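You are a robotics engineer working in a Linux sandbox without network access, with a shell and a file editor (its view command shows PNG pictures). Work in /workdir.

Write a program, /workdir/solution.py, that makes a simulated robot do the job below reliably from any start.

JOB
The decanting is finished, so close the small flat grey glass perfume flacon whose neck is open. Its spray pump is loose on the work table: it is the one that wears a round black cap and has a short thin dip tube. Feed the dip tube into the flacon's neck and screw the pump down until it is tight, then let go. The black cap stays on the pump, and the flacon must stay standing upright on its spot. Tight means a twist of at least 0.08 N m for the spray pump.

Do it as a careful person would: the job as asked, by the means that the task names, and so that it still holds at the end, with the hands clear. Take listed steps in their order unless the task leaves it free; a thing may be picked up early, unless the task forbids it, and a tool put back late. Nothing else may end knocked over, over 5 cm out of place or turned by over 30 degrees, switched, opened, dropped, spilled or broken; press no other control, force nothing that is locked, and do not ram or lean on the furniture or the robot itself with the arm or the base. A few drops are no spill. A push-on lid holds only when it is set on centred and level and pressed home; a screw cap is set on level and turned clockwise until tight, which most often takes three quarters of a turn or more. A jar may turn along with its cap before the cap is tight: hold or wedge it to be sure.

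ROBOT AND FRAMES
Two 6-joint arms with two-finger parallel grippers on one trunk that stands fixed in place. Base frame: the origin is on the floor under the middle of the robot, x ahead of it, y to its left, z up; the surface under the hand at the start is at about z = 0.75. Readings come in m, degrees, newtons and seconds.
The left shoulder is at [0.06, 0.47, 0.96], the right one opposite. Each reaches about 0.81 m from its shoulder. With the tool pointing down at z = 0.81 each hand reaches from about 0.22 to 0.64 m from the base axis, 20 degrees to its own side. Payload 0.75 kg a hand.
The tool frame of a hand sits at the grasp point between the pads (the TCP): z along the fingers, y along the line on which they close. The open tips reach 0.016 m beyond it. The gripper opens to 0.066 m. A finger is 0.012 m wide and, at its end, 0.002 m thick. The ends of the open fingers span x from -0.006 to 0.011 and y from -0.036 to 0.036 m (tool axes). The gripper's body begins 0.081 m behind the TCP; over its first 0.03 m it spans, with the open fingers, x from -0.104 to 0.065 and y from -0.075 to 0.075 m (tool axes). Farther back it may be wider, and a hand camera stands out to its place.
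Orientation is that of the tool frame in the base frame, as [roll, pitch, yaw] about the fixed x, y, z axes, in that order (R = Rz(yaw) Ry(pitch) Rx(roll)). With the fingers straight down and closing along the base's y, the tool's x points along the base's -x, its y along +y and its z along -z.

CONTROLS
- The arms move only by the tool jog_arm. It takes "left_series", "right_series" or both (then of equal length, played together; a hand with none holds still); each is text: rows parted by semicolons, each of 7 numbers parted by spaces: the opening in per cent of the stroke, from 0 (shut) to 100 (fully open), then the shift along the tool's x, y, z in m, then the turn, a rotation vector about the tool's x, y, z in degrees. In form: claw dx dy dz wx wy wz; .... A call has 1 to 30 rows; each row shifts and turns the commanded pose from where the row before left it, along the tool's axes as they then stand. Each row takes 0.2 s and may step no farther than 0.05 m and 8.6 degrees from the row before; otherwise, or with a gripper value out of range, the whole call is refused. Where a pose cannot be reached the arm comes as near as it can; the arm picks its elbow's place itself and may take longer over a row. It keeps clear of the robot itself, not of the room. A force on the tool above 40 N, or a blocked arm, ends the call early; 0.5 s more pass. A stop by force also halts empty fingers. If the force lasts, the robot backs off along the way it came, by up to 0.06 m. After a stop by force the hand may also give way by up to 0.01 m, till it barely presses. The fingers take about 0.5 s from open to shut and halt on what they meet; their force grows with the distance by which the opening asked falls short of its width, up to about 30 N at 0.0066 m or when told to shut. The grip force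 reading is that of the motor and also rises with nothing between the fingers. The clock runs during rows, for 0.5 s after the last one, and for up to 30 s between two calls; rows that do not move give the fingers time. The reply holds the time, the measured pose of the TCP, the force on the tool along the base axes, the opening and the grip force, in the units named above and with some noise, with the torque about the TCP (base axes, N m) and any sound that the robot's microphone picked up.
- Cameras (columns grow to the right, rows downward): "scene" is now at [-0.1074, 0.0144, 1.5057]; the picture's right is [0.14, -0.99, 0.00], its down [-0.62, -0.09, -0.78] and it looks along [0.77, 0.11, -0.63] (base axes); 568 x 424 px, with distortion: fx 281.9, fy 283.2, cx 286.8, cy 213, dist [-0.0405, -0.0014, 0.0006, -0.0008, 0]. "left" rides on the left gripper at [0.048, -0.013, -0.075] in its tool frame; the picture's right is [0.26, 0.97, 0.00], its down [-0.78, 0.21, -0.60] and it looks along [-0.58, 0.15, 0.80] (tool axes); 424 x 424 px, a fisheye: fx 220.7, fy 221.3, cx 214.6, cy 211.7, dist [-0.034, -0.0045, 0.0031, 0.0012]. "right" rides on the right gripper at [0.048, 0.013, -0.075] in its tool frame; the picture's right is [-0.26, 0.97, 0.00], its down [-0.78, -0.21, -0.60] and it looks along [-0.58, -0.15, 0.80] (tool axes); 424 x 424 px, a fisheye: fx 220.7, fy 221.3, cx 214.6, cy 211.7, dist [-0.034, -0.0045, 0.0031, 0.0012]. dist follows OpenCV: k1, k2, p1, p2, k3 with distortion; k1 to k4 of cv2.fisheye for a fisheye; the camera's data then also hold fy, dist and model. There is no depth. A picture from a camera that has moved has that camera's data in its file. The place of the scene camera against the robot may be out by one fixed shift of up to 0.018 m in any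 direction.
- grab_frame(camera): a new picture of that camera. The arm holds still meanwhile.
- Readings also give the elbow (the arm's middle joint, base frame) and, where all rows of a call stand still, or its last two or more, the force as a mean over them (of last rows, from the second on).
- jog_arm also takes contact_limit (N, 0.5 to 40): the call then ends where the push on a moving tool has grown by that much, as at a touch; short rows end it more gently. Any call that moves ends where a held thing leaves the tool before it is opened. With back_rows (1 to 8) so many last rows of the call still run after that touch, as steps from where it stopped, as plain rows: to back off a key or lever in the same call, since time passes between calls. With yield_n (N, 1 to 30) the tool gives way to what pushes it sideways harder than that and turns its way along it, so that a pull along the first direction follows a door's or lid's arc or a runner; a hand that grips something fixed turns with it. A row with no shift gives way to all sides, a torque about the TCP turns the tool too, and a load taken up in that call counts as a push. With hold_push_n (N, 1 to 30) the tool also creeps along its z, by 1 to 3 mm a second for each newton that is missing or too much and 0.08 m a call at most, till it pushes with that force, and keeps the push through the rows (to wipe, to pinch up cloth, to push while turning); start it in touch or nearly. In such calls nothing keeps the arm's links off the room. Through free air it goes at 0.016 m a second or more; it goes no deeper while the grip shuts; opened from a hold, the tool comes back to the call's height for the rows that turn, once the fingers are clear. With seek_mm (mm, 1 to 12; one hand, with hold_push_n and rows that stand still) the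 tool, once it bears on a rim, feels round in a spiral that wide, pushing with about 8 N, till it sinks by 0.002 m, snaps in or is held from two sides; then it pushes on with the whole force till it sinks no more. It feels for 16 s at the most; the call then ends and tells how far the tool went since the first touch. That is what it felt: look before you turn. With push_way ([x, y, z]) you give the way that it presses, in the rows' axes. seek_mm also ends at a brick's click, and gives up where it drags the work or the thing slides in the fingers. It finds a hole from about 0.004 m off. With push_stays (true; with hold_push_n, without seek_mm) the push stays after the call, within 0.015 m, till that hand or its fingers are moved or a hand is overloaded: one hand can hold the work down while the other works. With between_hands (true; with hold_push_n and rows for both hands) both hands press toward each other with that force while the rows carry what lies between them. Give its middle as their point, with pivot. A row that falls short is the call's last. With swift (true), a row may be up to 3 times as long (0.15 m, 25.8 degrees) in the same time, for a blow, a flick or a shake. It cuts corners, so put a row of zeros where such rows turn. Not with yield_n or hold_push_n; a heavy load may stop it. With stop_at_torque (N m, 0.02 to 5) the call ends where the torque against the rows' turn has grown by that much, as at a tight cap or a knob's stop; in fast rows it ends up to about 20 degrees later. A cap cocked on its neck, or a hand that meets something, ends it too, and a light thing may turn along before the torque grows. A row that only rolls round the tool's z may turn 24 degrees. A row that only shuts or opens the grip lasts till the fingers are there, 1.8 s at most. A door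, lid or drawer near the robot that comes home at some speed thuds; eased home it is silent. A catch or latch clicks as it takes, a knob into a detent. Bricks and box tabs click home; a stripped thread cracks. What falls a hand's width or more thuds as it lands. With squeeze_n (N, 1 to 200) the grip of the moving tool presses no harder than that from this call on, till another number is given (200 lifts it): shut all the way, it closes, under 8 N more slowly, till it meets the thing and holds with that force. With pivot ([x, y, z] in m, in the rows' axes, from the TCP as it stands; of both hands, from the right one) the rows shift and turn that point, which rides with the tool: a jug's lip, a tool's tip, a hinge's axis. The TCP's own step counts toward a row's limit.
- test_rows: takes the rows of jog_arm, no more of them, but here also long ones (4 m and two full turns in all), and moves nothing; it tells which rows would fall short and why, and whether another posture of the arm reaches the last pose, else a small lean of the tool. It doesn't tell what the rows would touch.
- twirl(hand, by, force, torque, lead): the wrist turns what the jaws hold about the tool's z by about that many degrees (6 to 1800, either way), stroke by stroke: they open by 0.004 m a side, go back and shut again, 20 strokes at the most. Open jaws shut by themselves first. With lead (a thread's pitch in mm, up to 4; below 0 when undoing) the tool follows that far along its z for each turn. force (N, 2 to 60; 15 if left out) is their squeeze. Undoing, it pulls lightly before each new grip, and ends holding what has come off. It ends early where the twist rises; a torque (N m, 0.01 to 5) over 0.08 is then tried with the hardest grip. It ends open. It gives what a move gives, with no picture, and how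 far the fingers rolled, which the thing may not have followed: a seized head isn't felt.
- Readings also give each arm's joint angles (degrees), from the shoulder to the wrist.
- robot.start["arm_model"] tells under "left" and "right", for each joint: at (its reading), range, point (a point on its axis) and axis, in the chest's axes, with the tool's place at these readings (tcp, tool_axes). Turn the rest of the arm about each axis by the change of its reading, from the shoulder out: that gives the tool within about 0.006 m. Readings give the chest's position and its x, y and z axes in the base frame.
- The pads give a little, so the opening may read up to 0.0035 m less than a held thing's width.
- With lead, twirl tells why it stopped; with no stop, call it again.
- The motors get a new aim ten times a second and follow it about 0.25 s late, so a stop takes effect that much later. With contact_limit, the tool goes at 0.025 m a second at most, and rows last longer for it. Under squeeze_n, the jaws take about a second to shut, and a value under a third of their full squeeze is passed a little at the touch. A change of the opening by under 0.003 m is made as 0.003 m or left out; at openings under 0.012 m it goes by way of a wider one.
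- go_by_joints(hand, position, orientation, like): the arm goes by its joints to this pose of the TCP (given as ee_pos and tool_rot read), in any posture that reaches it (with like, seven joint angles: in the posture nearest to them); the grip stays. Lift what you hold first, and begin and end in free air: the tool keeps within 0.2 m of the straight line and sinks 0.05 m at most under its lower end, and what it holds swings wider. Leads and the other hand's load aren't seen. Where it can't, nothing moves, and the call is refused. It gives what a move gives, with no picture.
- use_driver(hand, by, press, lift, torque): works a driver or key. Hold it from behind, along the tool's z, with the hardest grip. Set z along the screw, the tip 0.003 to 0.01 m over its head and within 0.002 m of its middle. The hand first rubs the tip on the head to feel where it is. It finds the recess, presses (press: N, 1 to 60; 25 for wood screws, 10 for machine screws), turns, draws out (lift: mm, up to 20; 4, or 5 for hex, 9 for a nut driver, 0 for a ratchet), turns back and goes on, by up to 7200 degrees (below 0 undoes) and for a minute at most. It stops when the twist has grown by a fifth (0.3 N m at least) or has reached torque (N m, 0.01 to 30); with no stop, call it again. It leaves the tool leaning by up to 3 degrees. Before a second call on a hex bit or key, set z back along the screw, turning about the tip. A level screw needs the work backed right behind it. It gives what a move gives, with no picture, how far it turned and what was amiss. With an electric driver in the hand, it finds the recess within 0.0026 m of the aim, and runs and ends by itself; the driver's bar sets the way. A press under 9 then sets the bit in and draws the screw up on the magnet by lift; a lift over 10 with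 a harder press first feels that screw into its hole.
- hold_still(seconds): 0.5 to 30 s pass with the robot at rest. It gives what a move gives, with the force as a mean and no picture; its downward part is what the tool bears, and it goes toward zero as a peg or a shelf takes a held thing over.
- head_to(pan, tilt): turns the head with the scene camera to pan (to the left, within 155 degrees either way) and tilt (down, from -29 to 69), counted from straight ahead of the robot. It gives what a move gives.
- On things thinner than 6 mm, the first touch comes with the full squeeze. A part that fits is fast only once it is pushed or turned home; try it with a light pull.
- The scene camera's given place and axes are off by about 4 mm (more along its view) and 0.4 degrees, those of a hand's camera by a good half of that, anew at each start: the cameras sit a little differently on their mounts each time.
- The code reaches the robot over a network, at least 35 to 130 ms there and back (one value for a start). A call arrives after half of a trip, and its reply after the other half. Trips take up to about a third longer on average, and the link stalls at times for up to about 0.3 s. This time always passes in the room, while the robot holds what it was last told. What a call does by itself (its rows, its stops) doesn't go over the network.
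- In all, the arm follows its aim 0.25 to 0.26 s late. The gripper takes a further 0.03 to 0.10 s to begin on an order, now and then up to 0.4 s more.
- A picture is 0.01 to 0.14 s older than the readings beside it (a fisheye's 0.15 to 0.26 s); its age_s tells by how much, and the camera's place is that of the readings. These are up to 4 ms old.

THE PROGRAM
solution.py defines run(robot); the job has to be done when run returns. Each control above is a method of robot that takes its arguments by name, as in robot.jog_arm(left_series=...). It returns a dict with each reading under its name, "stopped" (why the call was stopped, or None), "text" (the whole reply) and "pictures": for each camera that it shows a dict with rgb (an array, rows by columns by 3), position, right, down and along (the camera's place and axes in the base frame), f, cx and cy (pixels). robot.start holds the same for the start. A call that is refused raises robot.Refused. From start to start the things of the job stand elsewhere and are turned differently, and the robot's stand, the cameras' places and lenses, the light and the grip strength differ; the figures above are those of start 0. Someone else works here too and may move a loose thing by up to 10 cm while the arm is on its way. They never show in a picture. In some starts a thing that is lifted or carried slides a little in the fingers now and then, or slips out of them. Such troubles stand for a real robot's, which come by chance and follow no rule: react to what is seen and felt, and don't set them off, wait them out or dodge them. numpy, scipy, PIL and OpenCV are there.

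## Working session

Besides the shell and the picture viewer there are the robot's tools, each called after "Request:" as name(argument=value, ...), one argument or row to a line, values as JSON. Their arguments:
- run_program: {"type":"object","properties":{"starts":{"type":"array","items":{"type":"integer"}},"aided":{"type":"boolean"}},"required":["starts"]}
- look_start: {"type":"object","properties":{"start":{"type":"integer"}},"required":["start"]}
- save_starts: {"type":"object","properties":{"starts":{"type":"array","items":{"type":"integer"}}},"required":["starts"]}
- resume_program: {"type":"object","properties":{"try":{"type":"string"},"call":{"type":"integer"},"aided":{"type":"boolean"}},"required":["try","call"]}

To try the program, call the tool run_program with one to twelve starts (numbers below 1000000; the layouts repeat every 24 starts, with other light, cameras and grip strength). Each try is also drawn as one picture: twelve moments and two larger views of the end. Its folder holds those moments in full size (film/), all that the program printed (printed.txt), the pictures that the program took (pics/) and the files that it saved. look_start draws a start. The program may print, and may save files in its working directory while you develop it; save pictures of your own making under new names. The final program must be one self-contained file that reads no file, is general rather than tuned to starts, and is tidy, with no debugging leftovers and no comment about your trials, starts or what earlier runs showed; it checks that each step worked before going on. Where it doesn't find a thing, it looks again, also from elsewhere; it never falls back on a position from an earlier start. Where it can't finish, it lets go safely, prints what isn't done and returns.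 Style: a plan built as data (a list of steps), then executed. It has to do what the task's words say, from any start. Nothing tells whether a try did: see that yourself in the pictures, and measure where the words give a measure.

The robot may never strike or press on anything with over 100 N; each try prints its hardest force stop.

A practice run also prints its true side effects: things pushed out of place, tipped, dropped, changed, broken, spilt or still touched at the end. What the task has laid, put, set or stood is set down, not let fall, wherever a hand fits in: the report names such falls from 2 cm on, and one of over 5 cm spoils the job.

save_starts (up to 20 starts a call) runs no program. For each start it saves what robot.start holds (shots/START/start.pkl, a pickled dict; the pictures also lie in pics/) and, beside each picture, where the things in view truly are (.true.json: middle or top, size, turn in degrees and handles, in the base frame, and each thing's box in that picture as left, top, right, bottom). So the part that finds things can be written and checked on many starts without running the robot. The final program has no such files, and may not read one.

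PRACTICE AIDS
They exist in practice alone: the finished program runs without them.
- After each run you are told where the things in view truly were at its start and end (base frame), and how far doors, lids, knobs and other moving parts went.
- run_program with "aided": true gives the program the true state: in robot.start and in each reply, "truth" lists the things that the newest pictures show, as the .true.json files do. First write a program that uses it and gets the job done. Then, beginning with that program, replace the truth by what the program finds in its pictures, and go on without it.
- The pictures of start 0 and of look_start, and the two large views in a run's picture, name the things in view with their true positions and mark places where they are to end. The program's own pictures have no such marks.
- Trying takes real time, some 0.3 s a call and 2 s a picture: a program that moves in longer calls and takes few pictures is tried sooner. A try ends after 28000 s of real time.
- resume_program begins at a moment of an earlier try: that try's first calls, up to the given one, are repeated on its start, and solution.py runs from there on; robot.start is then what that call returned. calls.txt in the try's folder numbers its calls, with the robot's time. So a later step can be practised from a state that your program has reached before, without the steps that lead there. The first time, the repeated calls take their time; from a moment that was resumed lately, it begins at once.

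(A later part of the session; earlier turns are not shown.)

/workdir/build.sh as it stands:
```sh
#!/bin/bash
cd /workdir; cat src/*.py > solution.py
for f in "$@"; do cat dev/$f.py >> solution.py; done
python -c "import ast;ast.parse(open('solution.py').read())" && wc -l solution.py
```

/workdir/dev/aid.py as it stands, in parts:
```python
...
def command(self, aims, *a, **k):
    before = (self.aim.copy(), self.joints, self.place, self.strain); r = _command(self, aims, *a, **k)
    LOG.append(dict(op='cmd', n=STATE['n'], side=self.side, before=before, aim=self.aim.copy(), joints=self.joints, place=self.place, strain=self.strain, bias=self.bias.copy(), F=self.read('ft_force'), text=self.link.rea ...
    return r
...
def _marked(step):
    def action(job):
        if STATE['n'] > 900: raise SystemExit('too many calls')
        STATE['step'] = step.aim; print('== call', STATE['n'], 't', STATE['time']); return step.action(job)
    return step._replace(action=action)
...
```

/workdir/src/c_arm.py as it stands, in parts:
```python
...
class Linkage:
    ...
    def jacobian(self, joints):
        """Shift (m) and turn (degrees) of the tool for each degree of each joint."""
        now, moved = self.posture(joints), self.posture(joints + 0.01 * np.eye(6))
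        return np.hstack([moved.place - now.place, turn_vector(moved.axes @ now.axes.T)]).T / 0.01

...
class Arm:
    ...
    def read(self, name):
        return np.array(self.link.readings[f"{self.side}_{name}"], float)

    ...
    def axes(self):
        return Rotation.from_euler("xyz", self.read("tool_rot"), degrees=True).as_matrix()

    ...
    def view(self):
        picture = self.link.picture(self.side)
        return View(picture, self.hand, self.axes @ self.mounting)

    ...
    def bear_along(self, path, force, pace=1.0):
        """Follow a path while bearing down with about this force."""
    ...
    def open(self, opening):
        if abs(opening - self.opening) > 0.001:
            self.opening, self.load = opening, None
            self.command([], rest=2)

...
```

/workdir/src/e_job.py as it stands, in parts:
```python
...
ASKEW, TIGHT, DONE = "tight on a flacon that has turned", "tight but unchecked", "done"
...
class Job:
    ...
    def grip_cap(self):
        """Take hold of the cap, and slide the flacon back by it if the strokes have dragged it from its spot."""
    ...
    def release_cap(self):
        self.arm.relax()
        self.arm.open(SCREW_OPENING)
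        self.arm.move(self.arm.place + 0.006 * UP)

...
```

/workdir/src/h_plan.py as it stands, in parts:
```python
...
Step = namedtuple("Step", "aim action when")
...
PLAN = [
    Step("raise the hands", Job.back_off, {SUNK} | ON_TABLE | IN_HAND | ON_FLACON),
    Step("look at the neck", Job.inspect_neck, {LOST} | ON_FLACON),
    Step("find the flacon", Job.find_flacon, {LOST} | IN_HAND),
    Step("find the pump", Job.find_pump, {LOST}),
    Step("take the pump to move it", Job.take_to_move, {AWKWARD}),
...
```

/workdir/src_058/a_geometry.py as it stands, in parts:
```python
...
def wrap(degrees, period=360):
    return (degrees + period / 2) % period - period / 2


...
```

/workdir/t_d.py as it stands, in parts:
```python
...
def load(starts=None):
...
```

Request:
run_program(
  starts=[51,61,62,63,64,65,66,67],
  aided=true,
)

```text
start 51: the program ran to its end; ended at 510 s after 380 calls; force stops 0; side effects: none; picture: runs/059_start51/film.png
truly, at the start (base frame, m): small perfume flacon middle [0.439, 0.066, 0.776], turned -93.0 degrees; toner cap middle [0.601, -0.214, 0.918], turned 178.0 degrees; round flacon cap middle [0.481, 0.058, 0.76], turned -164.0 degrees; flacon cap middle [0.583, -0.021, 0.764], turned 84.0 degrees; flacon cap middle [0.579, -0.129, 0.764], turned 93.0 degrees; toner bottle middle [0.601, -0.214, 0.835], turned 178.0 degrees; test tube middle [0.596, 0.117, 0.832], turned 90.0 degrees; test tube middle [0.603, 0.217, 0.832], turned 90.0 degrees; sample cap middle [0.633, -0.189, 0.815], turned 90.0 degrees; test tube middle [0.602, 0.192, 0.832], turned 90.0 degrees; test tube middle [0.6, 0.167, 0.832], turned 90.0 degrees; dropper cap middle [0.646, 0.05, 0.806], turned 125.0 degrees; test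 tube middle [0.598, 0.142, 0.832], turned 90.0 degrees; green perfume flacon middle [0.631, -0.126, 0.764], turned 93.0 degrees; black perfume flacon middle [0.636, -0.027, 0.764], turned 84.0 degrees; white-capped sample tube middle [0.633, -0.189, 0.781], turned 90.0 degrees
truly, at the end (base frame, m): small perfume flacon middle [0.434, 0.064, 0.776], turned -78.0 degrees; lettered box lid middle [0.472, -0.454, 0.778], turned 91.0 degrees; large storage basket middle [0.476, 0.532, 0.83], turned 89.0 degrees; flat gift box middle [0.472, -0.454, 0.77], turned 91.0 degrees; white wiping cloth middle [0.475, 0.47, 0.754], its own corners [[0.538, 0.414, 0.754], [0.52, 0.542, 0.754], [0.411, 0.527, 0.754], [0.429, 0.398, 0.755]], 100% lying open; toner cap middle [0.601, -0.214, 0.918], turned 178.0 degrees; round flacon cap middle [0.434, 0.064, 0.809], turned -46.0 degrees; test tube middle [0.603, 0.217, 0.832], turned 90.0 degrees; test tube middle [0.602, 0.192, 0.832], turned 90.0 degrees; slim glass vial middle [0.63, 0.396, 0.819], turned 88.0 degrees; toner bottle middle [0.601, -0.214, 0.835], turned 178.0 degrees; slim glass vial middle [0.631, 0.415, 0.819], turned 88.0 degrees; slim glass vial middle [0.633, 0.433, 0.819], turned 88.0 degrees; test tube middle [0.6, 0.167, 0.832], turned 90.0 degrees; slim glass vial middle [0.635, 0.452, 0.819], turned 88.0 degrees; square sample cap middle [0.631, 0.19, 0.842], turned 86.0 degrees
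done: the pump is tight on the flacon

start 61: the program ran to its end; ended at 559 s after 377 calls; force stops 0; side effects: none; picture: runs/059_start61/film.png
truly, at the start (base frame, m): small perfume flacon middle [0.46, -0.119, 0.776], turned 79.0 degrees; toner cap middle [0.601, -0.264, 0.918], turned 178.0 degrees; toner bottle middle [0.601, -0.264, 0.835], turned 178.0 degrees; flacon cap middle [0.579, -0.179, 0.764], turned 93.0 degrees; sample cap middle [0.633, -0.239, 0.815], turned 90.0 degrees; sample cap middle [0.642, -0.261, 0.814], turned 90.0 degrees; spray pump middle [0.451, 0.03, 0.76], turned -114.0 degrees; round flacon cap middle [0.474, 0.02, 0.76], turned -114.0 degrees; flacon cap middle [0.583, -0.071, 0.764], turned 84.0 degrees; white-capped sample tube middle [0.633, -0.239, 0.781], turned 90.0 degrees; wide sample cap middle [0.658, -0.26, 0.813], turned 90.0 degrees; yellow-capped sample tube middle [0.642, -0.261, 0.781], turned 90.0 degrees; green perfume flacon middle [0.631, -0.176, 0.764], turned 93.0 degrees; black perfume flacon middle [0.636, -0.077, 0.764], turned 84.0 degrees; lettered box lid middle [0.472, -0.504, 0.778], turned 91.0 degrees; dropper cap middle [0.646, -0.001, 0.806], turned 125.0 degrees
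truly, at the end (base frame, m): small perfume flacon middle [0.465, -0.124, 0.776], turned -156.0 degrees; large storage basket middle [0.476, 0.482, 0.83], turned 89.0 degrees; lettered box lid middle [0.472, -0.504, 0.778], turned 91.0 degrees; toner cap middle [0.601, -0.264, 0.918], turned 178.0 degrees; flat gift box middle [0.472, -0.504, 0.77], turned 91.0 degrees; round flacon cap middle [0.465, -0.124, 0.809], turned -9.0 degrees; toner bottle middle [0.601, -0.264, 0.835], turned 178.0 degrees; slim glass vial middle [0.63, 0.346, 0.819], turned 88.0 degrees; slim glass vial middle [0.631, 0.364, 0.819], turned 88.0 degrees; test tube middle [0.603, 0.167, 0.832], turned 90.0 degrees; sample cap middle [0.633, -0.239, 0.815], turned 90.0 degrees; test tube middle [0.602, 0.142, 0.832], turned 90.0 degrees; flacon cap middle [0.579, -0.179, 0.764], turned 93.0 degrees; square sample cap middle [0.632, 0.165, 0.838], turned 98.0 degrees; test tube middle [0.6, 0.117, 0.832], turned 90.0 degrees
truly, parts that move: silver button slides from 0 (shut) to 3 (open) mm: -0 at the start, -0 to -0 on the way, -0 at the end
done: the pump is tight on the flacon

start 62: the program ran to its end; ended at 563 s after 392 calls; force stops 0; side effects: none; picture: runs/059_start62/film.png
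truly, at the start (base frame, m): small perfume flacon middle [0.43, -0.06, 0.776], turned -81.0 degrees; round flacon cap middle [0.524, -0.03, 0.76], turned -114.0 degrees; test tube middle [0.653, 0.117, 0.832], turned 90.0 degrees; test tube middle [0.652, 0.092, 0.832], turned 90.0 degrees; test tube middle [0.65, 0.067, 0.832], turned 90.0 degrees; test tube middle [0.648, 0.042, 0.832], turned 90.0 degrees; test tube middle [0.646, 0.017, 0.832], turned 90.0 degrees; toner cap middle [0.651, -0.314, 0.918], turned 178.0 degrees; white wiping cloth middle [0.525, 0.37, 0.754], its own corners [[0.588, 0.313, 0.754], [0.571, 0.442, 0.754], [0.462, 0.427, 0.754], [0.48, 0.298, 0.755]], 100% lying open; large storage basket middle [0.526, 0.432, 0.83], turned 89.0 degrees; test tube rack middle [0.663, 0.054, 0.786], turned 86.0 degrees; flacon cap middle [0.633, -0.121, 0.764], turned 84.0 degrees; flacon cap middle [0.629, -0.229, 0.764], turned 93.0 degrees; slim glass vial middle [0.68, 0.296, 0.819], turned 88.0 degrees; toner bottle middle [0.651, -0.314, 0.835], turned 178.0 degrees; slim glass vial middle [0.681, 0.314, 0.819], turned 88.0 degrees
truly, at the end (base frame, m): small perfume flacon middle [0.43, -0.064, 0.776], turned -62.0 degrees; large storage basket middle [0.526, 0.432, 0.83], turned 89.0 degrees; sample cap middle [0.565, 0.475, 0.818], turned 90.0 degrees; toner cap middle [0.651, -0.314, 0.918], turned 178.0 degrees; lettered box lid middle [0.522, -0.554, 0.778], turned 91.0 degrees; round flacon cap middle [0.43, -0.064, 0.809], turned -20.0 degrees; flat gift box middle [0.522, -0.554, 0.77], turned 91.0 degrees; toner bottle middle [0.651, -0.314, 0.835], turned 178.0 degrees
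truly, parts that move: silver button slides from 0 (shut) to 3 (open) mm: -0 at the start, -0 to -0 on the way, -0 at the end
done: the pump is tight on the flacon

start 63: the program ran to its end; ended at 472 s after 308 calls; force stops 0; side effects: none; picture: runs/059_start63/film.png
truly, at the start (base frame, m): small perfume flacon middle [0.306, -0.095, 0.776], turned 145.0 degrees; toner cap middle [0.601, -0.314, 0.918], turned 178.0 degrees; toner bottle middle [0.601, -0.314, 0.835], turned 178.0 degrees; spray pump middle [0.451, -0.02, 0.76], turned -114.0 degrees; round flacon cap middle [0.474, -0.03, 0.76], turned -114.0 degrees; flacon cap middle [0.579, -0.229, 0.764], turned 93.0 degrees; sample cap middle [0.633, -0.289, 0.815], turned 90.0 degrees; test tube middle [0.6, 0.067, 0.832], turned 90.0 degrees; test tube middle [0.602, 0.092, 0.832], turned 90.0 degrees; test tube middle [0.598, 0.042, 0.832], turned 90.0 degrees; test tube middle [0.603, 0.117, 0.832], turned 90.0 degrees; test tube middle [0.596, 0.017, 0.832], turned 90.0 degrees; white-capped sample tube middle [0.633, -0.289, 0.781], turned 90.0 degrees; flacon cap middle [0.583, -0.121, 0.764], turned 84.0 degrees; wide sample cap middle [0.627, 0.04, 0.82], turned 90.0 degrees; green perfume flacon middle [0.631, -0.226, 0.764], turned 93.0 degrees
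truly, at the end (base frame, m): small perfume flacon middle [0.304, -0.105, 0.776], turned 144.0 degrees; large storage basket middle [0.476, 0.432, 0.83], turned 89.0 degrees; sample cap middle [0.515, 0.475, 0.818], turned 90.0 degrees; white wiping cloth middle [0.475, 0.37, 0.754], its own corners [[0.538, 0.313, 0.754], [0.521, 0.442, 0.754], [0.412, 0.427, 0.754], [0.43, 0.298, 0.755]], 100% lying open; toner cap middle [0.601, -0.314, 0.918], turned 178.0 degrees; round flacon cap middle [0.304, -0.105, 0.809], turned 131.0 degrees; lettered box lid middle [0.472, -0.554, 0.778], turned 91.0 degrees; flat gift box middle [0.472, -0.554, 0.77], turned 91.0 degrees; toner bottle middle [0.601, -0.314, 0.835], turned 178.0 degrees; slim glass vial middle [0.631, 0.314, 0.819], turned 88.0 degrees; slim glass vial middle [0.63, 0.296, 0.819], turned 88.0 degrees; sample cap middle [0.633, -0.289, 0.815], turned 90.0 degrees; flacon cap middle [0.579, -0.229, 0.764], turned 93.0 degrees; white-capped sample tube middle [0.633, -0.289, 0.781], turned 90.0 degrees
done: the pump is tight on the flacon

start 64: the program ran to its end; ended at 539 s after 393 calls; force stops 0; side effects: none; picture: runs/059_start64/film.png
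truly, at the start (base frame, m): small perfume flacon middle [0.48, -0.025, 0.776], turned -42.0 degrees; toner cap middle [0.601, -0.214, 0.918], turned 178.0 degrees; test tube middle [0.602, 0.192, 0.832], turned 90.0 degrees; test tube middle [0.6, 0.167, 0.832], turned 90.0 degrees; test tube middle [0.603, 0.217, 0.832], turned 90.0 degrees; test tube middle [0.598, 0.142, 0.832], turned 90.0 degrees; test tube middle [0.596, 0.117, 0.832], turned 90.0 degrees; round flacon cap middle [0.474, 0.07, 0.76], turned -114.0 degrees; toner bottle middle [0.601, -0.214, 0.835], turned 178.0 degrees; test tube rack middle [0.613, 0.154, 0.786], turned 86.0 degrees; flacon cap middle [0.579, -0.129, 0.764], turned 93.0 degrees; sample cap middle [0.633, -0.189, 0.815], turned 90.0 degrees; dropper cap middle [0.646, 0.05, 0.806], turned 125.0 degrees; dropper cap middle [0.666, 0.085, 0.804], turned 120.0 degrees; flacon cap middle [0.583, -0.021, 0.764], turned 84.0 degrees; slim glass vial middle [0.63, 0.396, 0.819], turned 88.0 degrees
truly, at the end (base frame, m): small perfume flacon middle [0.477, -0.025, 0.776], turned -34.0 degrees; lettered box lid middle [0.472, -0.454, 0.778], turned 91.0 degrees; large storage basket middle [0.476, 0.532, 0.83], turned 89.0 degrees; flat gift box middle [0.472, -0.454, 0.77], turned 91.0 degrees; toner cap middle [0.601, -0.214, 0.918], turned 178.0 degrees; toner bottle middle [0.601, -0.214, 0.835], turned 178.0 degrees; test tube middle [0.603, 0.217, 0.832], turned 90.0 degrees; slim glass vial middle [0.63, 0.396, 0.819], turned 88.0 degrees; slim glass vial middle [0.631, 0.415, 0.819], turned 88.0 degrees; test tube middle [0.602, 0.192, 0.832], turned 90.0 degrees; slim glass vial middle [0.633, 0.433, 0.819],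 turned 88.0 degrees; test tube middle [0.6, 0.167, 0.832], turned 90.0 degrees; test tube middle [0.598, 0.142, 0.832], turned 90.0 degrees; sample cap middle [0.642, -0.211, 0.814], turned 90.0 degrees; sample cap middle [0.633, -0.189, 0.815], turned 90.0 degrees; test tube middle [0.596, 0.117, 0.832], turned 90.0 degrees
truly, parts that move: silver button slides from 0 (shut) to 3 (open) mm: -0 at the start, -0 to -0 on the way, -0 at the end
done: the pump is tight on the flacon

start 65: the program ran to its end; ended at 468 s after 323 calls; force stops 0; side effects: none; picture: runs/059_start65/film.png
truly, at the start (base frame, m): small perfume flacon middle [0.343, 0.01, 0.776], turned 51.0 degrees; round flacon cap middle [0.524, 0.02, 0.76], turned -114.0 degrees; toner cap middle [0.651, -0.264, 0.918], turned 178.0 degrees; flacon cap middle [0.629, -0.179, 0.764], turned 93.0 degrees; flacon cap middle [0.633, -0.071, 0.764], turned 84.0 degrees; test tube middle [0.65, 0.117, 0.832], turned 90.0 degrees; test tube middle [0.652, 0.142, 0.832], turned 90.0 degrees; test tube middle [0.648, 0.092, 0.832], turned 90.0 degrees; toner bottle middle [0.651, -0.264, 0.835], turned 178.0 degrees; test tube middle [0.653, 0.167, 0.832], turned 90.0 degrees; test tube middle [0.646, 0.067, 0.832], turned 90.0 degrees; sample cap middle [0.683, -0.239, 0.815], turned 90.0 degrees; dropper cap middle [0.696, -0.001, 0.806], turned 125.0 degrees; sample cap middle [0.692, -0.261, 0.814], turned 90.0 degrees; green perfume flacon middle [0.681, -0.176, 0.764], turned 93.0 degrees; test tube rack middle [0.663, 0.104, 0.786], turned 86.0 degrees
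truly, at the end (base frame, m): small perfume flacon middle [0.345, 0.014, 0.776], turned 50.0 degrees; large storage basket middle [0.526, 0.482, 0.83], turned 89.0 degrees; white wiping cloth middle [0.525, 0.42, 0.754], its own corners [[0.588, 0.363, 0.754], [0.571, 0.492, 0.754], [0.462, 0.477, 0.754], [0.48, 0.348, 0.755]], 100% lying open; lettered box lid middle [0.522, -0.504, 0.778], turned 91.0 degrees; flat gift box middle [0.522, -0.504, 0.77], turned 91.0 degrees; toner cap middle [0.651, -0.264, 0.918], turned 178.0 degrees; round flacon cap middle [0.345, 0.014, 0.809], turned -152.0 degrees; toner bottle middle [0.651, -0.264, 0.835], turned 178.0 degrees
done: the pump is tight on the flacon

start 66: the program ran to its end; ended at 448 s after 306 calls; force stops 0; side effects: none; picture: runs/059_start66/film.png
truly, at the start (base frame, m): small perfume flacon middle [0.407, 0.001, 0.776], turned 63.0 degrees; test tube middle [0.603, 0.167, 0.832], turned 90.0 degrees; test tube middle [0.602, 0.142, 0.832], turned 90.0 degrees; test tube middle [0.6, 0.117, 0.832], turned 90.0 degrees; test tube middle [0.598, 0.092, 0.832], turned 90.0 degrees; test tube middle [0.596, 0.067, 0.832], turned 90.0 degrees; spray pump middle [0.451, 0.03, 0.76], turned -114.0 degrees; toner cap middle [0.601, -0.264, 0.918], turned 178.0 degrees; round flacon cap middle [0.474, 0.02, 0.76], turned -114.0 degrees; test tube rack middle [0.613, 0.104, 0.786], turned 86.0 degrees; slim glass vial middle [0.63, 0.346, 0.819], turned 88.0 degrees; white wiping cloth middle [0.475, 0.42, 0.754], its own corners [[0.538, 0.363, 0.754], [0.521, 0.492, 0.754], [0.412, 0.477, 0.754], [0.43, 0.348, 0.755]], 100% lying open; large storage basket middle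 [0.476, 0.482, 0.83], turned 89.0 degrees; slim glass vial middle [0.631, 0.364, 0.819], turned 88.0 degrees; toner bottle middle [0.601, -0.264, 0.835], turned 178.0 degrees; slim glass vial middle [0.633, 0.383, 0.819], turned 88.0 degrees
truly, at the end (base frame, m): small perfume flacon middle [0.408, 0.007, 0.776], turned 56.0 degrees; large storage basket middle [0.476, 0.482, 0.83], turned 89.0 degrees; lettered box lid middle [0.472, -0.504, 0.778], turned 91.0 degrees; white wiping cloth middle [0.475, 0.42, 0.754], its own corners [[0.538, 0.363, 0.754], [0.521, 0.492, 0.754], [0.412, 0.477, 0.754], [0.43, 0.348, 0.755]], 100% lying open; toner cap middle [0.601, -0.264, 0.918], turned 178.0 degrees; flat gift box middle [0.472, -0.504, 0.77], turned 91.0 degrees; toner bottle middle [0.601, -0.264, 0.835], turned 178.0 degrees; slim glass vial middle [0.63, 0.346, 0.819], turned 88.0 degrees; slim glass vial middle [0.631, 0.364, 0.819], turned 88.0 degrees; slim glass vial middle [0.633, 0.383, 0.819], turned 88.0 degrees; slim glass vial middle [0.635, 0.402, 0.819], turned 88.0 degrees; test tube middle [0.603, 0.167, 0.832], turned 90.0 degrees; flacon cap middle [0.579, -0.179, 0.764], turned 93.0 degrees; test tube middle [0.602, 0.142, 0.832], turned 90.0 degrees; round flacon cap middle [0.408, 0.007, 0.809], turned 32.0 degrees; white-capped sample tube middle [0.633, -0.239, 0.781], turned 90.0 degrees
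done: the pump is tight on the flacon

start 67: the program ran to its end; ended at 573 s after 365 calls; force stops 0; side effects: none; picture: runs/059_start67/film.png
truly, at the start (base frame, m): small perfume flacon middle [0.409, -0.114, 0.776], turned 80.0 degrees; toner cap middle [0.601, -0.264, 0.918], turned 178.0 degrees; toner bottle middle [0.601, -0.264, 0.835], turned 178.0 degrees; sample cap middle [0.633, -0.239, 0.815], turned 90.0 degrees; flacon cap middle [0.579, -0.179, 0.764], turned 93.0 degrees; spray pump middle [0.451, 0.03, 0.76], turned -114.0 degrees; round flacon cap middle [0.474, 0.02, 0.76], turned -114.0 degrees; lettered box lid middle [0.472, -0.504, 0.778], turned 91.0 degrees; green perfume flacon middle [0.631, -0.176, 0.764], turned 93.0 degrees; test tube middle [0.598, 0.092, 0.832], turned 90.0 degrees; test tube middle [0.596, 0.067, 0.832], turned 90.0 degrees; test tube middle [0.6, 0.117, 0.832], turned 90.0 degrees; test tube middle [0.602, 0.142, 0.832], turned 90.0 degrees; test tube middle [0.603, 0.167, 0.832], turned 90.0 degrees; flat gift box middle [0.472, -0.504, 0.77], turned 91.0 degrees; flacon cap middle [0.583, -0.071, 0.764], turned 84.0 degrees
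truly, at the end (base frame, m): small perfume flacon middle [0.411, -0.114, 0.776], turned 177.0 degrees; large storage basket middle [0.476, 0.482, 0.83], turned 89.0 degrees; lettered box lid middle [0.472, -0.504, 0.778], turned 91.0 degrees; toner cap middle [0.601, -0.264, 0.918], turned 178.0 degrees; flat gift box middle [0.472, -0.504, 0.77], turned 91.0 degrees; round flacon cap middle [0.411, -0.114, 0.809], turned 63.0 degrees; toner bottle middle [0.601, -0.264, 0.835], turned 178.0 degrees; slim glass vial middle [0.63, 0.346, 0.819], turned 88.0 degrees; slim glass vial middle [0.631, 0.364, 0.819], turned 88.0 degrees; test tube middle [0.603, 0.167, 0.832], turned 90.0 degrees; test tube middle [0.602, 0.142, 0.832], turned 90.0 degrees; flacon cap middle [0.579, -0.179, 0.764], turned 93.0 degrees; test tube middle [0.6, 0.117, 0.832], turned 90.0 degrees
done: the pump is tight on the flacon
```

```bash
cd /workdir && export OMP_NUM_THREADS=1 && python t_s.py 059 | cut -c1-100
```

```text
059_start51 ['[ 2.1 -0.1 -6.5]', '[ 0.6  0.4 -0.9]'] call 376 t 500.8 
   setback: the left arm was stopped: stopped in row 6 (left hand): the held thing left the tool; th
   setback: the left arm was stopped: stopped in row 6 (left hand): the held thing left the tool; th
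   left lean 3 grip 21
   cap 142 fl   3 (  3) tot 139 z810 mv [-1  3] T [ 5 -2] Fz [ 8 -2] dz -3
   cap 149 fl   0 ( -0) tot 288 z809 mv [-1  1] T [ 2  1] Fz [ 10   8] dz -1
   cap 146 fl   7 (  6) tot 427 z809 mv [ 3 -2] T [ 5  0] Fz [ 14  12] dz -1
   cap 135 fl   4 (  3) tot 558 z809 mv [ 0 -1] T [  3 -10] Fz [ 10   4] dz -1
   cap  42 fl  22 ( 23) tot 578 z809 mv [ 0 -1] T [  0 -12] Fz [ 13   7] dz -1
   cap 150 fl  84 ( 86) tot 644 z809 mv [-2 -2] T [  4 -10] Fz [ 3  0] dz -0
   cap 150 fl  93 ( 91) tot 701 z809 mv [-1 -1] T [ 3 -3] Fz [ 9  0] dz -0
   cap 147 fl 111 (111) tot 737 z809 mv [ 1  0] T [-2 -9] Fz [ 3 -2] dz -0
   cap  36 fl  25 ( 23) tot 748 z809 mv [ 1 -1] T [-1 -8] Fz [ 2  7] dz 0
   END turned -15 moved 5
059_start61 ['[ 0.5  1.4 -1.7]', '[-3.   2.1  0.4]'] call 373 t 550.7
   right lean 0 grip 27
   cap 153 fl   2 (  1) tot 151 z810 mv [ 0 -1] T [ 1  0] Fz [ 12   2] dz -2
   cap 154 fl   1 (  1) tot 304 z809 mv [ 2  1] T [-7 -4] Fz [ 13   7] dz -1
   cap 150 fl   6 (  7) tot 448 z809 mv [-1  1] T [-4 -8] Fz [ 14   2] dz -0
   cap 137 fl   7 (  7) tot 578 z809 mv [ 0 -1] T [-3 -1] Fz [ 14   1] dz -0
   cap  40 fl   7 (  9) tot 611 z809 mv [ 1 -1] T [  0 -13] Fz [ 16  12] dz -2
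   cap 152 fl   9 (  8) tot 754 z809 mv [ 0  1] T [-9 -6] Fz [ 16   2] dz 0
   cap  55 fl  15 ( 18) tot 794 z809 mv [-2 -2] T [ -6 -12] Fz [ 12  14] dz -0
   cap 152 fl  26 ( 23) tot 920 z809 mv [ 0  3] T [ 2 -9] Fz [ 6  0] dz 0
   cap 152 fl  26 ( 23) tot 1046 z809 mv [ 1  0] T [ 4 -9] Fz [ 6 -4] dz 0
   cap 151 fl  31 ( 32) tot 1166 z809 mv [-1 -1] T [-3 -6] Fz [ 7 -2] dz 0
   cap 151 fl  22 ( 20) tot 1295 z809 mv [ 0  1] T [ 0 -3] Fz [ 9 -4] dz -0
   cap 151 fl  26 ( 29) tot 1420 z809 mv [ 3 -4] T [-6 -3] Fz [11 -4] dz 0
   cap 150 fl  27 ( 29) tot 1543 z809 mv [ 1 -2] T [-6 -2] Fz [11 -3] dz 0
   cap 151 fl  19 ( 19) tot 1675 z809 mv [-1  1] T [ 0 -6] Fz [ 9  2] dz 0
   cap 135 fl  11 ( 14) tot 1799 z809 mv [ 2  0] T [-5 -8] Fz [ 10   1] dz 0
   END turned -125 moved 7
059_start62 ['[ 1.4 -1.5 -1.9]', '[-1.9 -0.2  3.8]'] call 388 t 554.1
   right lean 4 grip 21
   cap 151 fl   0 (  0) tot 151 z810 mv [-2 -1] T [-4 -8] Fz [ 13   6] dz -3
   cap 150 fl   0 (  2) tot 301 z809 mv [ 1  0] T [-1 -9] Fz [ 13  10] dz -2
   cap 148 fl   4 (  5) tot 445 z809 mv [-1  0] T [  2 -14] Fz [ 15   6] dz -3
   cap 137 fl   4 (  4) tot 578 z809 mv [-2 -1] T [-4 -6] Fz [ 16  10] dz -1
   cap  41 fl   9 (  9) tot 610 z809 mv [-2 -1] T [-5 -5] Fz [ 14  11] dz -2
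   cap 147 fl   3 (  4) tot 754 z809 mv [ 0  0] T [ -5 -12] Fz [ 12  10] dz -4
   cap  56 fl  35 ( 35) tot 775 z809 mv [ 0  3] T [  0 -12] Fz [ 14  11] dz -0
   cap 135 fl  23 ( 23) tot 887 z809 mv [ 4  4] T [-2 -5] Fz [ 8  3] dz -3
   cap 147 fl  38 ( 33) tot 996 z809 mv [-3 -5] T [-2 -4] Fz [ 8  0] dz -0
   cap 149 fl  61 ( 67) tot 1084 z809 mv [-2  2] T [ 2 -8] Fz [ 5  8] dz -0
   cap 149 fl  51 ( 49) tot 1182 z809 mv [ 5  0] T [-1 -5] Fz [ 6  6] dz -1
   cap 127 fl  42 ( 38) tot 1267 z809 mv [-7  0] T [ 3 -7] Fz [ 9  6] dz -0
   cap  87 fl  23 ( 23) tot 1331 z809 mv [ 6 -6] T [  3 -10] Fz [  7  12] dz -0
   cap  67 fl  33 ( 32) tot 1365 z809 mv [ 3  1] T [ 3 -6] Fz [ 4  8] dz -0
   cap  32 fl  17 ( 20) tot 1380 z809 mv [-1 -1] T [ 4 -7] Fz [ 8  8] dz -0
   END turned -19 moved 4
059_start63 ['[0.3 3.6 1.7]', '[-4.1 -2.3  0.7]'] call 304 t 463.8
   right lean 4 grip 24
   cap 145 fl   0 ( -1) tot 145 z810 mv [ 1  0] T [-2 -5] Fz [ 12  15] dz -2
   cap 148 fl   0 (  0) tot 293 z809 mv [ 0 -1] T [ -1 -17] Fz [ 13  16] dz -2
   cap 147 fl   3 (  1) tot 437 z809 mv [ 0 -2] T [  5 -14] Fz [ 14  18] dz -2
   cap 130 fl   2 (  4) tot 565 z809 mv [ 0  0] T [  5 -17] Fz [ 12  17] dz -1
   cap  48 fl  18 ( 20) tot 595 z809 mv [-1 -3] T [ -1 -10] Fz [ 15  12] dz -1
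   cap 149 fl  50 ( 49) tot 694 z809 mv [-2  2] T [  3 -12] Fz [  7  13] dz -0
   cap 150 fl  67 ( 64) tot 777 z809 mv [-2  2] T [ 0 -5] Fz [  8  15] dz -0
   cap 150 fl  47 ( 48) tot 880 z809 mv [ 1 -1] T [ -2 -20] Fz [  9  14] dz -0
   cap 150 fl  83 ( 86) tot 947 z809 mv [ 3  0] T [-2 -9] Fz [ 11  11] dz -0
   cap  88 fl  66 ( 64) tot 969 z809 mv [-1 -6] T [ 2 -4] Fz [ 10   8] dz -0
   cap  24 fl  25 ( 24) tot 968 z809 mv [ 1  4] T [ 1 -2] Fz [ 6  0] dz 1
   END turned 1 moved 10
059_start64 ['[1.2 1.5 0.5]', '[-0.6  0.8  0.1]'] call 389 t 531.1
   right lean 26 grip 34
   cap  68 fl   2 (  0) tot  66 z811 mv [ 0 -1] T [ 1  5] Fz [ 10   7] dz -4
   cap  73 fl   0 (  2) tot 139 z810 mv [-1 -2] T [-2  5] Fz [ 11   9] dz -5
   cap  70 fl   1 ( -0) tot 208 z810 mv [ 1  1] T [ 3  6] Fz [ 10   8] dz -4
   cap  71 fl  -1 ( -1) tot 280 z809 mv [ 1 -1] T [-3  6] Fz [ 9  8] dz -4
   cap  74 fl  -1 ( -0) tot 355 z809 mv [-1 -2] T [-4  0] Fz [ 9  9] dz -4
   cap  67 fl   3 (  2) tot 419 z809 mv [ 2 -1] T [-11   5] Fz [ 13   8] dz -4
   cap  67 fl   2 (  2) tot 484 z809 mv [-2  0] T [-8  2] Fz [ 11  10] dz -4
   cap  57 fl  31 ( 29) tot 510 z809 mv [-1  2] T [ 0  3] Fz [ 13   9] dz -2
   cap  71 fl  62 ( 68) tot 519 z809 mv [ 3  5] T [ 2  0] Fz [ 8  2] dz -4
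   cap  72 fl  55 ( 53) tot 536 z809 mv [ 3 -5] T [-10   3] Fz [ 3  2] dz -3
   cap  68 fl  50 ( 46) tot 554 z809 mv [-5  3] T [-12   2] Fz [ 4  2] dz -4
   cap  70 fl  53 ( 59) tot 571 z809 mv [-4  0] T [-6  3] Fz [ 7  4] dz -3
   cap  70 fl  58 ( 56) tot 583 z809 mv [ 2  1] T [-5  6] Fz [ 5  3] dz -3
   cap  45 fl  36 ( 34) tot 592 z809 mv [ 1 -1] T [-8  6] Fz [ 8  0] dz -1
   END turned -8 moved 3
059_start65 ['[-4.3  0.1  2.4]', '[-0.7  0.1  0.5]'] call 319 t 459.6
   left lean 4 grip 28
   cap 146 fl   5 (  4) tot 141 z810 mv [ 0  6] T [-9  0] Fz [10 -1] dz -1
   cap 149 fl   1 (  1) tot 289 z809 mv [-1  4] T [-3 -3] Fz [ 10   9] dz -1
   cap 148 fl   8 (  8) tot 429 z809 mv [  7 -12] T [ -6 -12] Fz [ 11   9] dz -1
   cap 137 fl   8 ( 12) tot 558 z809 mv [-1  2] T [-5 -8] Fz [ 12   9] dz -2
   cap  41 fl  18 ( 15) tot 581 z809 mv [ 0  1] T [-5 -5] Fz [ 10  10] dz -1
   cap 151 fl 132 (128) tot 600 z809 mv [ 3 -4] T [ 2 -3] Fz [ 7  2] dz -0
   cap 149 fl  27 ( 32) tot 722 z809 mv [-9  6] T [-2 -6] Fz [ 5  3] dz 0
   cap 150 fl  69 ( 69) tot 803 z809 mv [ 1 -1] T [ 1 -3] Fz [ 10   3] dz -0
   cap  90 fl  32 ( 29) tot 861 z809 mv [-2  0] T [-3 -7] Fz [ 9  8] dz 0
   cap  60 fl  28 ( 27) tot 893 z809 mv [ 0  1] T [-1 -4] Fz [ 8  2] dz 0
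   cap  34 fl  33 ( 34) tot 894 z809 mv [ 1 -1] T [-2 -2] Fz [ 6  3] dz 0
   END turned 1 moved 4
059_start66 ['[-4.1  2.5  0.7]', '[-0.   0.6  1.7]'] call 302 t 439.9
   right lean 12 grip 33
   cap  95 fl  10 ( 10) tot  85 z811 mv [ 4 -2] T [-5 -2] Fz [ 13   6] dz -2
   cap  94 fl   8 (  9) tot 171 z810 mv [ 1 -3] T [-7 -2] Fz [ 12   7] dz -3
   cap  89 fl   3 (  2) tot 257 z809 mv [ 1  1] T [-5 -2] Fz [ 12   9] dz -3
   cap  90 fl   3 (  5) tot 344 z809 mv [-7  4] T [  4 -15] Fz [ 10   6] dz -3
   cap  91 fl   7 (  5) tot 428 z809 mv [-2  0] T [ 1 -2] Fz [ 14   9] dz -2
   cap  90 fl  11 ( 12) tot 507 z809 mv [-1  0] T [10 -3] Fz [ 12  11] dz -3
   cap  56 fl  27 ( 22) tot 536 z809 mv [ 0 -1] T [-3  1] Fz [ 13  11] dz -2
   cap  89 fl  74 ( 72) tot 551 z809 mv [ 0  5] T [ 0 -3] Fz [ 8  2] dz -2
   cap  90 fl  79 ( 86) tot 562 z809 mv [ 2  0] T [-4 -3] Fz [ 7  3] dz -2
   cap  91 fl  83 ( 77) tot 570 z809 mv [ 0  2] T [-3 -8] Fz [ 5  2] dz -2
   cap  60 fl  59 ( 65) tot 571 z809 mv [ 3 -1] T [ 1  1] Fz [ 4  4] dz -1
   END turned 7 moved 6
059_start67 ['[ 0.6  0.7 -2. ]', '[ 0.2  3.9 -1.1]'] call 361 t 564.6
   right lean 2 grip 31
   cap 154 fl   2 (  1) tot 152 z810 mv [ 0 -2] T [ -2 -10] Fz [ 10   6] dz -1
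   cap 154 fl   1 (  3) tot 305 z809 mv [ 1  1] T [  4 -12] Fz [ 12   8] dz -2
   cap 149 fl   3 (  3) tot 451 z809 mv [ 0  0] T [  2 -10] Fz [ 12   2] dz -2
   cap 135 fl   3 (  5) tot 583 z809 mv [ 0  0] T [  2 -12] Fz [ 15   7] dz -1
   cap  41 fl   6 (  4) tot 618 z809 mv [ 1  0] T [ 0 -7] Fz [ 11  13] dz -2
   cap 151 fl   4 (  6) tot 765 z809 mv [ 3  2] T [ 4 -4] Fz [ 11   4] dz -1
   cap  57 fl  32 ( 33) tot 790 z809 mv [ 1  0] T [ 0 -7] Fz [  8  12] dz -0
   cap 151 fl  31 ( 23) tot 910 z809 mv [-2 -5] T [ 1 -2] Fz [ 3 -1] dz 0
   cap 150 fl  24 ( 25) tot 1036 z809 mv [-2  2] T [ 1 -5] Fz [ 4  0] dz -0
   cap 150 fl  21 ( 21) tot 1165 z809 mv [-1  0] T [ 1 -6] Fz [ 3  2] dz 0
   cap 153 fl  31 ( 33) tot 1287 z809 mv [ 4  4] T [  2 -11] Fz [ 5  0] dz 0
   cap 150 fl  40 ( 42) tot 1397 z809 mv [-3 -3] T [ 1 -2] Fz [ 2 -2] dz 0
   cap 151 fl  43 ( 43) tot 1505 z809 mv [ 4  2] T [-2 -8] Fz [ 4  2] dz 1
   cap 118 fl  10 ( 11) tot 1613 z809 mv [-1 -1] T [  2 -12] Fz [ 4  0] dz 0
   cap 108 fl  12 (  7) tot 1709 z809 mv [-2  0] T [-1 -3] Fz [ 3  7] dz -0
   END turned -97 moved 2/workdir/t_s.py:17: SyntaxWarning: invalid escape sequence '\S'
  b=P[min(later)]['truth']; c=(a['C'][1]-b['C'][1]+60)%360-60; f=(a['F'][1]-b['F'][1]+60)%360-60; est=(re.findall('twist followed (\S+)',t)+['?']*30)[k]; tot+=c-f
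```

```bash
cd /workdir && export OMP_NUM_THREADS=1 && sed -i "s/findall('twist followed (\\\\S+)'/findall(r'twist followed (\\\\S+)'/" t_s.py; python - <<'E'
import pickle,glob,numpy as np
for d in sorted(glob.glob('runs/05[89]*')):
    L,P=pickle.load(open(d+'/log.pkl','rb'))
    n0=min(e['n'] for e in L if e['op']=='bear')
    print(d[5:],[(n,p['truth']['C'][1],p['truth']['P'][1],p['truth']['F'][1]) for n,p in P.items() if n>n0 and len(p.get('truth',{}))==3])
E
grep -l "stop_at_torque\|twirl" dev/*.py; cat dev/exp8.py dev/exp9.py dev/exp10.py | head -120
```

```text
058_start35 []
058_start44 []
058_start51 []
058_start56 []
058_start57 []
058_start58 []
058_start59 []
058_start60 []
059_start51 []
059_start61 []
059_start62 []
059_start63 []
059_start64 []
059_start65 []
059_start66 []
059_start67 []
dev/exp2.py
dev/exp3.py
dev/exp6.py

def peek(job, what):
    job.arm.view(); t = STATE['truth']
    print('TEST', what, 'tool', _mm(job.arm.place), job.arm.read('ft_force').round(0), {k: (_mm(v[0]).astype(int).tolist(), v[1], v[2]) for k, v in t.items()})
def lift_test(job):
    arm = job.arm; job.grip_cap(); peek(job, 'gripped'); start = arm.place
    for h in (0.008, 0.02):
        arm.move(start + h * UP); peek(job, 'lifted')
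    job.state = DONE
def quick(self):
    arm, stroke = self.arm, self.stroke = self.plan_stroke()
    self.park(self.other(arm)); arm.open(FULL_OPENING); axes = stroke.axes(0.0)
    self.travel(arm, screw_place(self.mouth + SEATED * UP, axes) - 0.07 * axes[:, 2], axes)
    for reach, back in ((0.03, 0.03), (0.008, 0.005), (0.008, 0.002)):
        self.sight_cap(reach); arm.move(screw_place(self.cap.place, axes) - back * axes[:, 2], axes, 0.002)
    for share in (0, 0.5, 1): stroke.caps[float(share)] = self.cap.place
    lift_test(self)
PLAN[:] = [s if s.aim != 'bring the fingers round the cap' else _marked(Step('test', quick, {ON_NECK})) for s in PLAN]
ROUNDS = 2

def peek(job, what):
    F, T = job.arm.read('ft_force'), job.arm.read('ft_torque')
    job.arm.view(); t = STATE['truth']
    print('TEST', what, 'tool', _mm(job.arm.place), F.round(0), T.round(2), {k: (_mm(v[0]).astype(int).tolist(), v[1], v[2]) for k, v in t.items()})
    return t
def latched(job):
    arm = job.arm; start = arm.place
    arm.move(start + 0.014 * UP); t = peek(job, 'lifted')
    ok = t['C'][0][2] - t['F'][0][2] < 0.038
    if ok: arm.lower(0.025, 0.003); arm.relax()
    return ok
def approach(self):
    arm, stroke = self.arm, self.stroke = self.plan_stroke()
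    self.park(self.other(arm)); arm.open(FULL_OPENING); axes = stroke.axes(0.0)
    self.travel(arm, screw_place(self.mouth + SEATED * UP, axes) - 0.07 * axes[:, 2], axes)
    for reach, back in ((0.03, 0.03), (0.008, 0.005), (0.008, 0.002)):
        self.sight_cap(reach); arm.move(screw_place(self.cap.place, axes) - back * axes[:, 2], axes, 0.002)
    for share in (0, 0.5, 1): stroke.caps[float(share)] = self.cap.place
def test(job):
    approach(job); arm = job.arm
    job.grip_cap(); peek(job, 'gripped'); yaw = job.yaw
    job.state = DONE
    for P in (8, 12, 16, 20, 25):
        for d in (0, 180, 90, 270):
            arm.bear_along([], P); peek(job, 'pushed %d' % P)
            arm.bear_along(arm.line(arm.place + 0.02 * heading(yaw + d), arm.axes), P, pace=0.3); peek(job, 'dragged %d' % d)
            arm.relax()
            if not latched(job): print('TEST OFF at', P, d); return
PLAN[:] = [s if s.aim != 'bring the fingers round the cap' else _marked(Step('test', test, {ON_NECK})) for s in PLAN]
ROUNDS = 1

def tz(job, n=4):
    arm = job.arm; T = [arm.read('ft_torque')[2]]
    for _ in range(n): arm.command([], rest=2); T.append(arm.read('ft_torque')[2])
    return np.round(T, 2)
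def peek(job, what):
    F = job.arm.read('ft_force'); T = tz(job)
    job.arm.view(); t = STATE['truth']
    print('TEST', what, 'z %.1f' % _mm(job.arm.place)[2], F.round(0), 'Tz', T, '%.3f' % T.mean(), 'grip %.1f' % job.arm.read('grip_force'), ' '.join('%s%s y%.0f t%.0f' % (k, _mm(v[0]).astype(int), v[1], v[2]) for k, v in sorted(t.items())))
    return t
def roll(arm, degrees, **options):
    aim = arm.aim - np.eye(6)[5] * degrees * arm.linkage.sign * -1
    return arm.command([aim], **options)
def approach(self):
    arm, stroke = self.arm, self.stroke = self.plan_stroke()
    self.park(self.other(arm)); arm.open(FULL_OPENING); axes = stroke.axes(0.0)
    self.travel(arm, screw_place(self.mouth + SEATED * UP, axes) - 0.07 * axes[:, 2], axes)
    for reach, back in ((0.03, 0.03), (0.008, 0.005), (0.008, 0.002)):
        self.sight_cap(reach); arm.move(screw_place(self.cap.place, axes) - back * axes[:, 2], axes, 0.002)
    for share in (0, 0.5, 1): stroke.caps[float(share)] = self.cap.place
def test(job):
    job.learn_stroke(); arm = job.arm; job.state = DONE
    arm.shut = lambda f: Arm.shut(arm, 200)
    roll(arm, 20); peek(job, 'free cw'); roll(arm, -20); peek(job, 'free ccw')
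    for P in (5, 5, 8, 8, 3):
        job.grip_cap(); peek(job, 'gripped')
        arm.bear_along([], P); peek(job, 'pushed %d' % P)
        for _ in range(3):
            roll(arm, 30); peek(job, 'rolled')
        job.release_cap(); job.come_round()
PLAN[:] = [s if s.aim != 'bring the fingers round the cap' else _marked(Step('test', test, {ON_NECK})) for s in PLAN]
ROUNDS = 1
```

```bash
cd /workdir && for d in runs/0[2-4]*; do if grep -q "free cw" $d/debug.txt 2>/dev/null; then echo $d; grep "^TEST" $d/debug.txt | cut -c1-150; fi; done | head -90; for d in runs/0*; do if grep -qE "twirl|stop_at_torque" $d/calls.txt 2>/dev/null; then echo $d $(grep -cE "twirl|stop_at_torque" $d/calls.txt); fi; done
```

```text
runs/047_start50
TEST free cw z 817.4 [-5. -8.  2.] Tz [ 0.04 -0.01 -0.02 -0.04  0.  ] -0.006 grip 0.1 C[282 -74 810] y-93 t0 F[282 -74 776] y-42 t0
TEST free ccw z 816.8 [1. 0. 3.] Tz [0.   0.01 0.   0.03 0.01] 0.010 grip 0.0 C[282 -74 810] y-93 t0 F[282 -74 776] y-42 t0
TEST gripped z 818.2 [3. 5. 3.] Tz [0.04 0.03 0.06 0.01 0.02] 0.032 grip 20.2 C[282 -73 810] y-93 t0 F[282 -73 776] y-42 t0
TEST pushed 5 z 816.8 [ 6.  8. 14.] Tz [ 0.03 -0.01  0.04 -0.01  0.01] 0.012 grip 20.6 C[282 -74 810] y-90 t0 F[282 -74 776] y-42 t0
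TEST rolled z 816.3 [ 4.  5. 12.] Tz [0.01 0.02 0.01 0.06 0.  ] 0.020 grip 20.6 C[280 -76 810] y-119 t1 F[281 -75 776] y-42 t1
TEST rolled z 815.9 [ 2.  4. 12.] Tz [0.03 0.07 0.06 0.05 0.04] 0.050 grip 20.0 C[280 -76 810] y-149 t1 F[280 -76 776] y-42 t1
TEST rolled z 815.7 [-0. -4. 11.] Tz [0.   0.07 0.03 0.04 0.05] 0.038 grip 19.8 C[279 -76 810] y-179 t1 F[280 -76 776] y-42 t0
TEST gripped z 819.5 [-4. -6.  0.] Tz [-0.04 -0.03  0.01  0.01 -0.03] -0.016 grip 20.4 C[281 -75 810] y-179 t1 F[280 -75 776] y-42 t1
TEST pushed 5 z 817.6 [-3. -1. 11.] Tz [-0.03 -0.03 -0.03 -0.05 -0.03] -0.034 grip 19.7 C[280 -76 810] y-178 t0 F[280 -76 776] y-42 t0
TEST rolled z 816.8 [ 3.  4. 13.] Tz [0.02 0.1  0.16 0.07 0.11] 0.092 grip 19.6 C[280 -76 809] y152 t0 F[280 -76 776] y-42 t0
TEST rolled z 816.7 [ 2. -0. 11.] Tz [0.02 0.06 0.07 0.04 0.07] 0.052 grip 19.8 C[279 -77 809] y122 t0 F[279 -77 776] y-43 t0
TEST rolled z 816.5 [ 2.  2. 12.] Tz [0.06 0.07 0.13 0.11 0.11] 0.096 grip 20.0 C[279 -77 809] y93 t0 F[279 -77 776] y-43 t0
TEST gripped z 818.9 [-3. -6.  1.] Tz [-0.02  0.02  0.01 -0.03  0.02] 0.000 grip 19.8 C[280 -75 810] y93 t2 F[280 -76 776] y-43 t2
TEST pushed 8 z 815.8 [-2. -3. 17.] Tz [ 0.03  0.03  0.02  0.01 -0.02] 0.014 grip 20.1 C[279 -76 809] y93 t0 F[279 -76 776] y-43 t0
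TEST rolled z 814.8 [ 4.  5. 16.] Tz [0.1  0.14 0.14 0.11 0.11] 0.120 grip 20.2 C[279 -76 809] y63 t0 F[279 -76 776] y-43 t0
TEST rolled z 814.3 [ 6.  9. 13.] Tz [0.08 0.09 0.11 0.14 0.13] 0.110 grip 19.5 C[278 -77 809] y33 t0 F[279 -77 776] y-43 t0
TEST rolled z 813.9 [ 1. -2. 13.] Tz [0.2  0.2  0.17 0.18 0.17] 0.184 grip 20.0 C[278 -77 809] y4 t0 F[278 -77 776] y-45 t0
TEST gripped z 818.3 [2. 3. 4.] Tz [0.03 0.03 0.06 0.03 0.04] 0.038 grip 19.9 C[280 -76 809] y4 t2 F[279 -76 776] y-45 t2
TEST pushed 8 z 816.0 [ 1.  1. 18.] Tz [0.03 0.03 0.05 0.   0.05] 0.032 grip 19.7 C[279 -76 809] y4 t0 F[279 -76 776] y-45 t0
TEST rolled z 815.2 [ 1.  0. 15.] Tz [0.06 0.11 0.08 0.12 0.08] 0.090 grip 19.6 C[279 -77 809] y-24 t0 F[279 -77 776] y-47 t0
TEST rolled z 814.0 [ 1. -0. 14.] Tz [0.13 0.16 0.17 0.15 0.16] 0.154 grip 20.2 C[278 -77 809] y-54 t0 F[278 -77 776] y-48 t0
TEST rolled z 812.9 [ 6.  6. 15.] Tz [0.1  0.15 0.18 0.16 0.16] 0.150 grip 20.1 C[277 -78 809] y-83 t0 F[277 -78 776] y-51 t0
TEST gripped z 818.6 [ -9. -15.  11.] Tz [0.   0.   0.02 0.03 0.  ] 0.010 grip 19.8 C[282 -71 809] y-84 t1 F[281 -71 776] y-52 t1
TEST pushed 3 z 818.0 [-6. -8. 14.] Tz [ 0.08  0.    0.03  0.01 -0.01] 0.022 grip 19.8 C[281 -71 809] y-84 t0 F[281 -71 776] y-52 t0
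TEST rolled z 817.9 [ 1.  2. 13.] Tz [0.2  0.18 0.18 0.1  0.16] 0.164 grip 19.2 C[281 -71 809] y-113 t0 F[281 -71 776] y-54 t0
TEST rolled z 817.0 [ 4.  6. 13.] Tz [0.16 0.04 0.05 0.03 0.08] 0.072 grip 20.0 C[280 -72 809] y-143 t0 F[280 -72 776] y-56 t0
TEST rolled z 817.2 [-1. -5. 10.] Tz [0.15 0.18 0.15 0.15 0.17] 0.160 grip 19.4 C[279 -73 809] y-172 t0 F[279 -73 776] y-60 t0
runs/014_start22 1
```

```bash
cd /workdir && cat > dev/exp14.py <<'E'

def tq(arm, n=7):
    T = []
    for _ in range(n): arm.command([], rest=1); T.append(-arm.read('ft_torque') @ arm.axes[:, 2])
    return np.mean(T)
def roll(arm, degrees, pace=1.0):
    sign = np.sign(arm.linkage.jacobian(arm.joints)[5, 5])
    return arm.command([arm.aim - np.eye(6)[5] * degrees * sign], pace)
def rel(job):
    job.arm.view(); t = STATE['truth']
    return (t['C'][1], t['F'][1], t['C'][0][2])
def series(job, what, steps, look=True):
    arm = job.arm; a = rel(job) if look else 0; T = [tq(arm)]
    for s in steps: roll(arm, s); T.append(tq(arm))
    b = rel(job) if look else 0
    print('TEST', what, np.round(np.array(T) * 100).astype(int), 'cap %d fl %d z%d' % (wrap(a[0] - b[0]), wrap(a[1] - b[1]), b[2] * 1e3 + .5) if look else '', 'Fz %.0f' % arm.read('ft_force')[2])
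def torque_test(job):
    arm = job.arm; job.state = TIGHT
    series(job, 'free cw', [5, 2, 2], False); series(job, 'free ccw', [-5, -2, -2], False)
    job.grip_cap(); arm.bear_along([], 9)
    series(job, 'cw', [1, 1, 2, 4, 8, 16, 16])
    series(job, 'ccw', [-1, -1, -1, -1, -2, -2, -4, -4, -8, -8, -16])
    series(job, 'cw again', [4, 4, 8, 8, 8, 8, 8, 8, 16])
    job.release_cap()
PLAN[:] = [s if 'face' not in s.aim else _marked(Step('torque test', torque_test, {ASKEW})) for s in PLAN]
E
./build.sh aid exp14
```

```text
1892 solution.py
```

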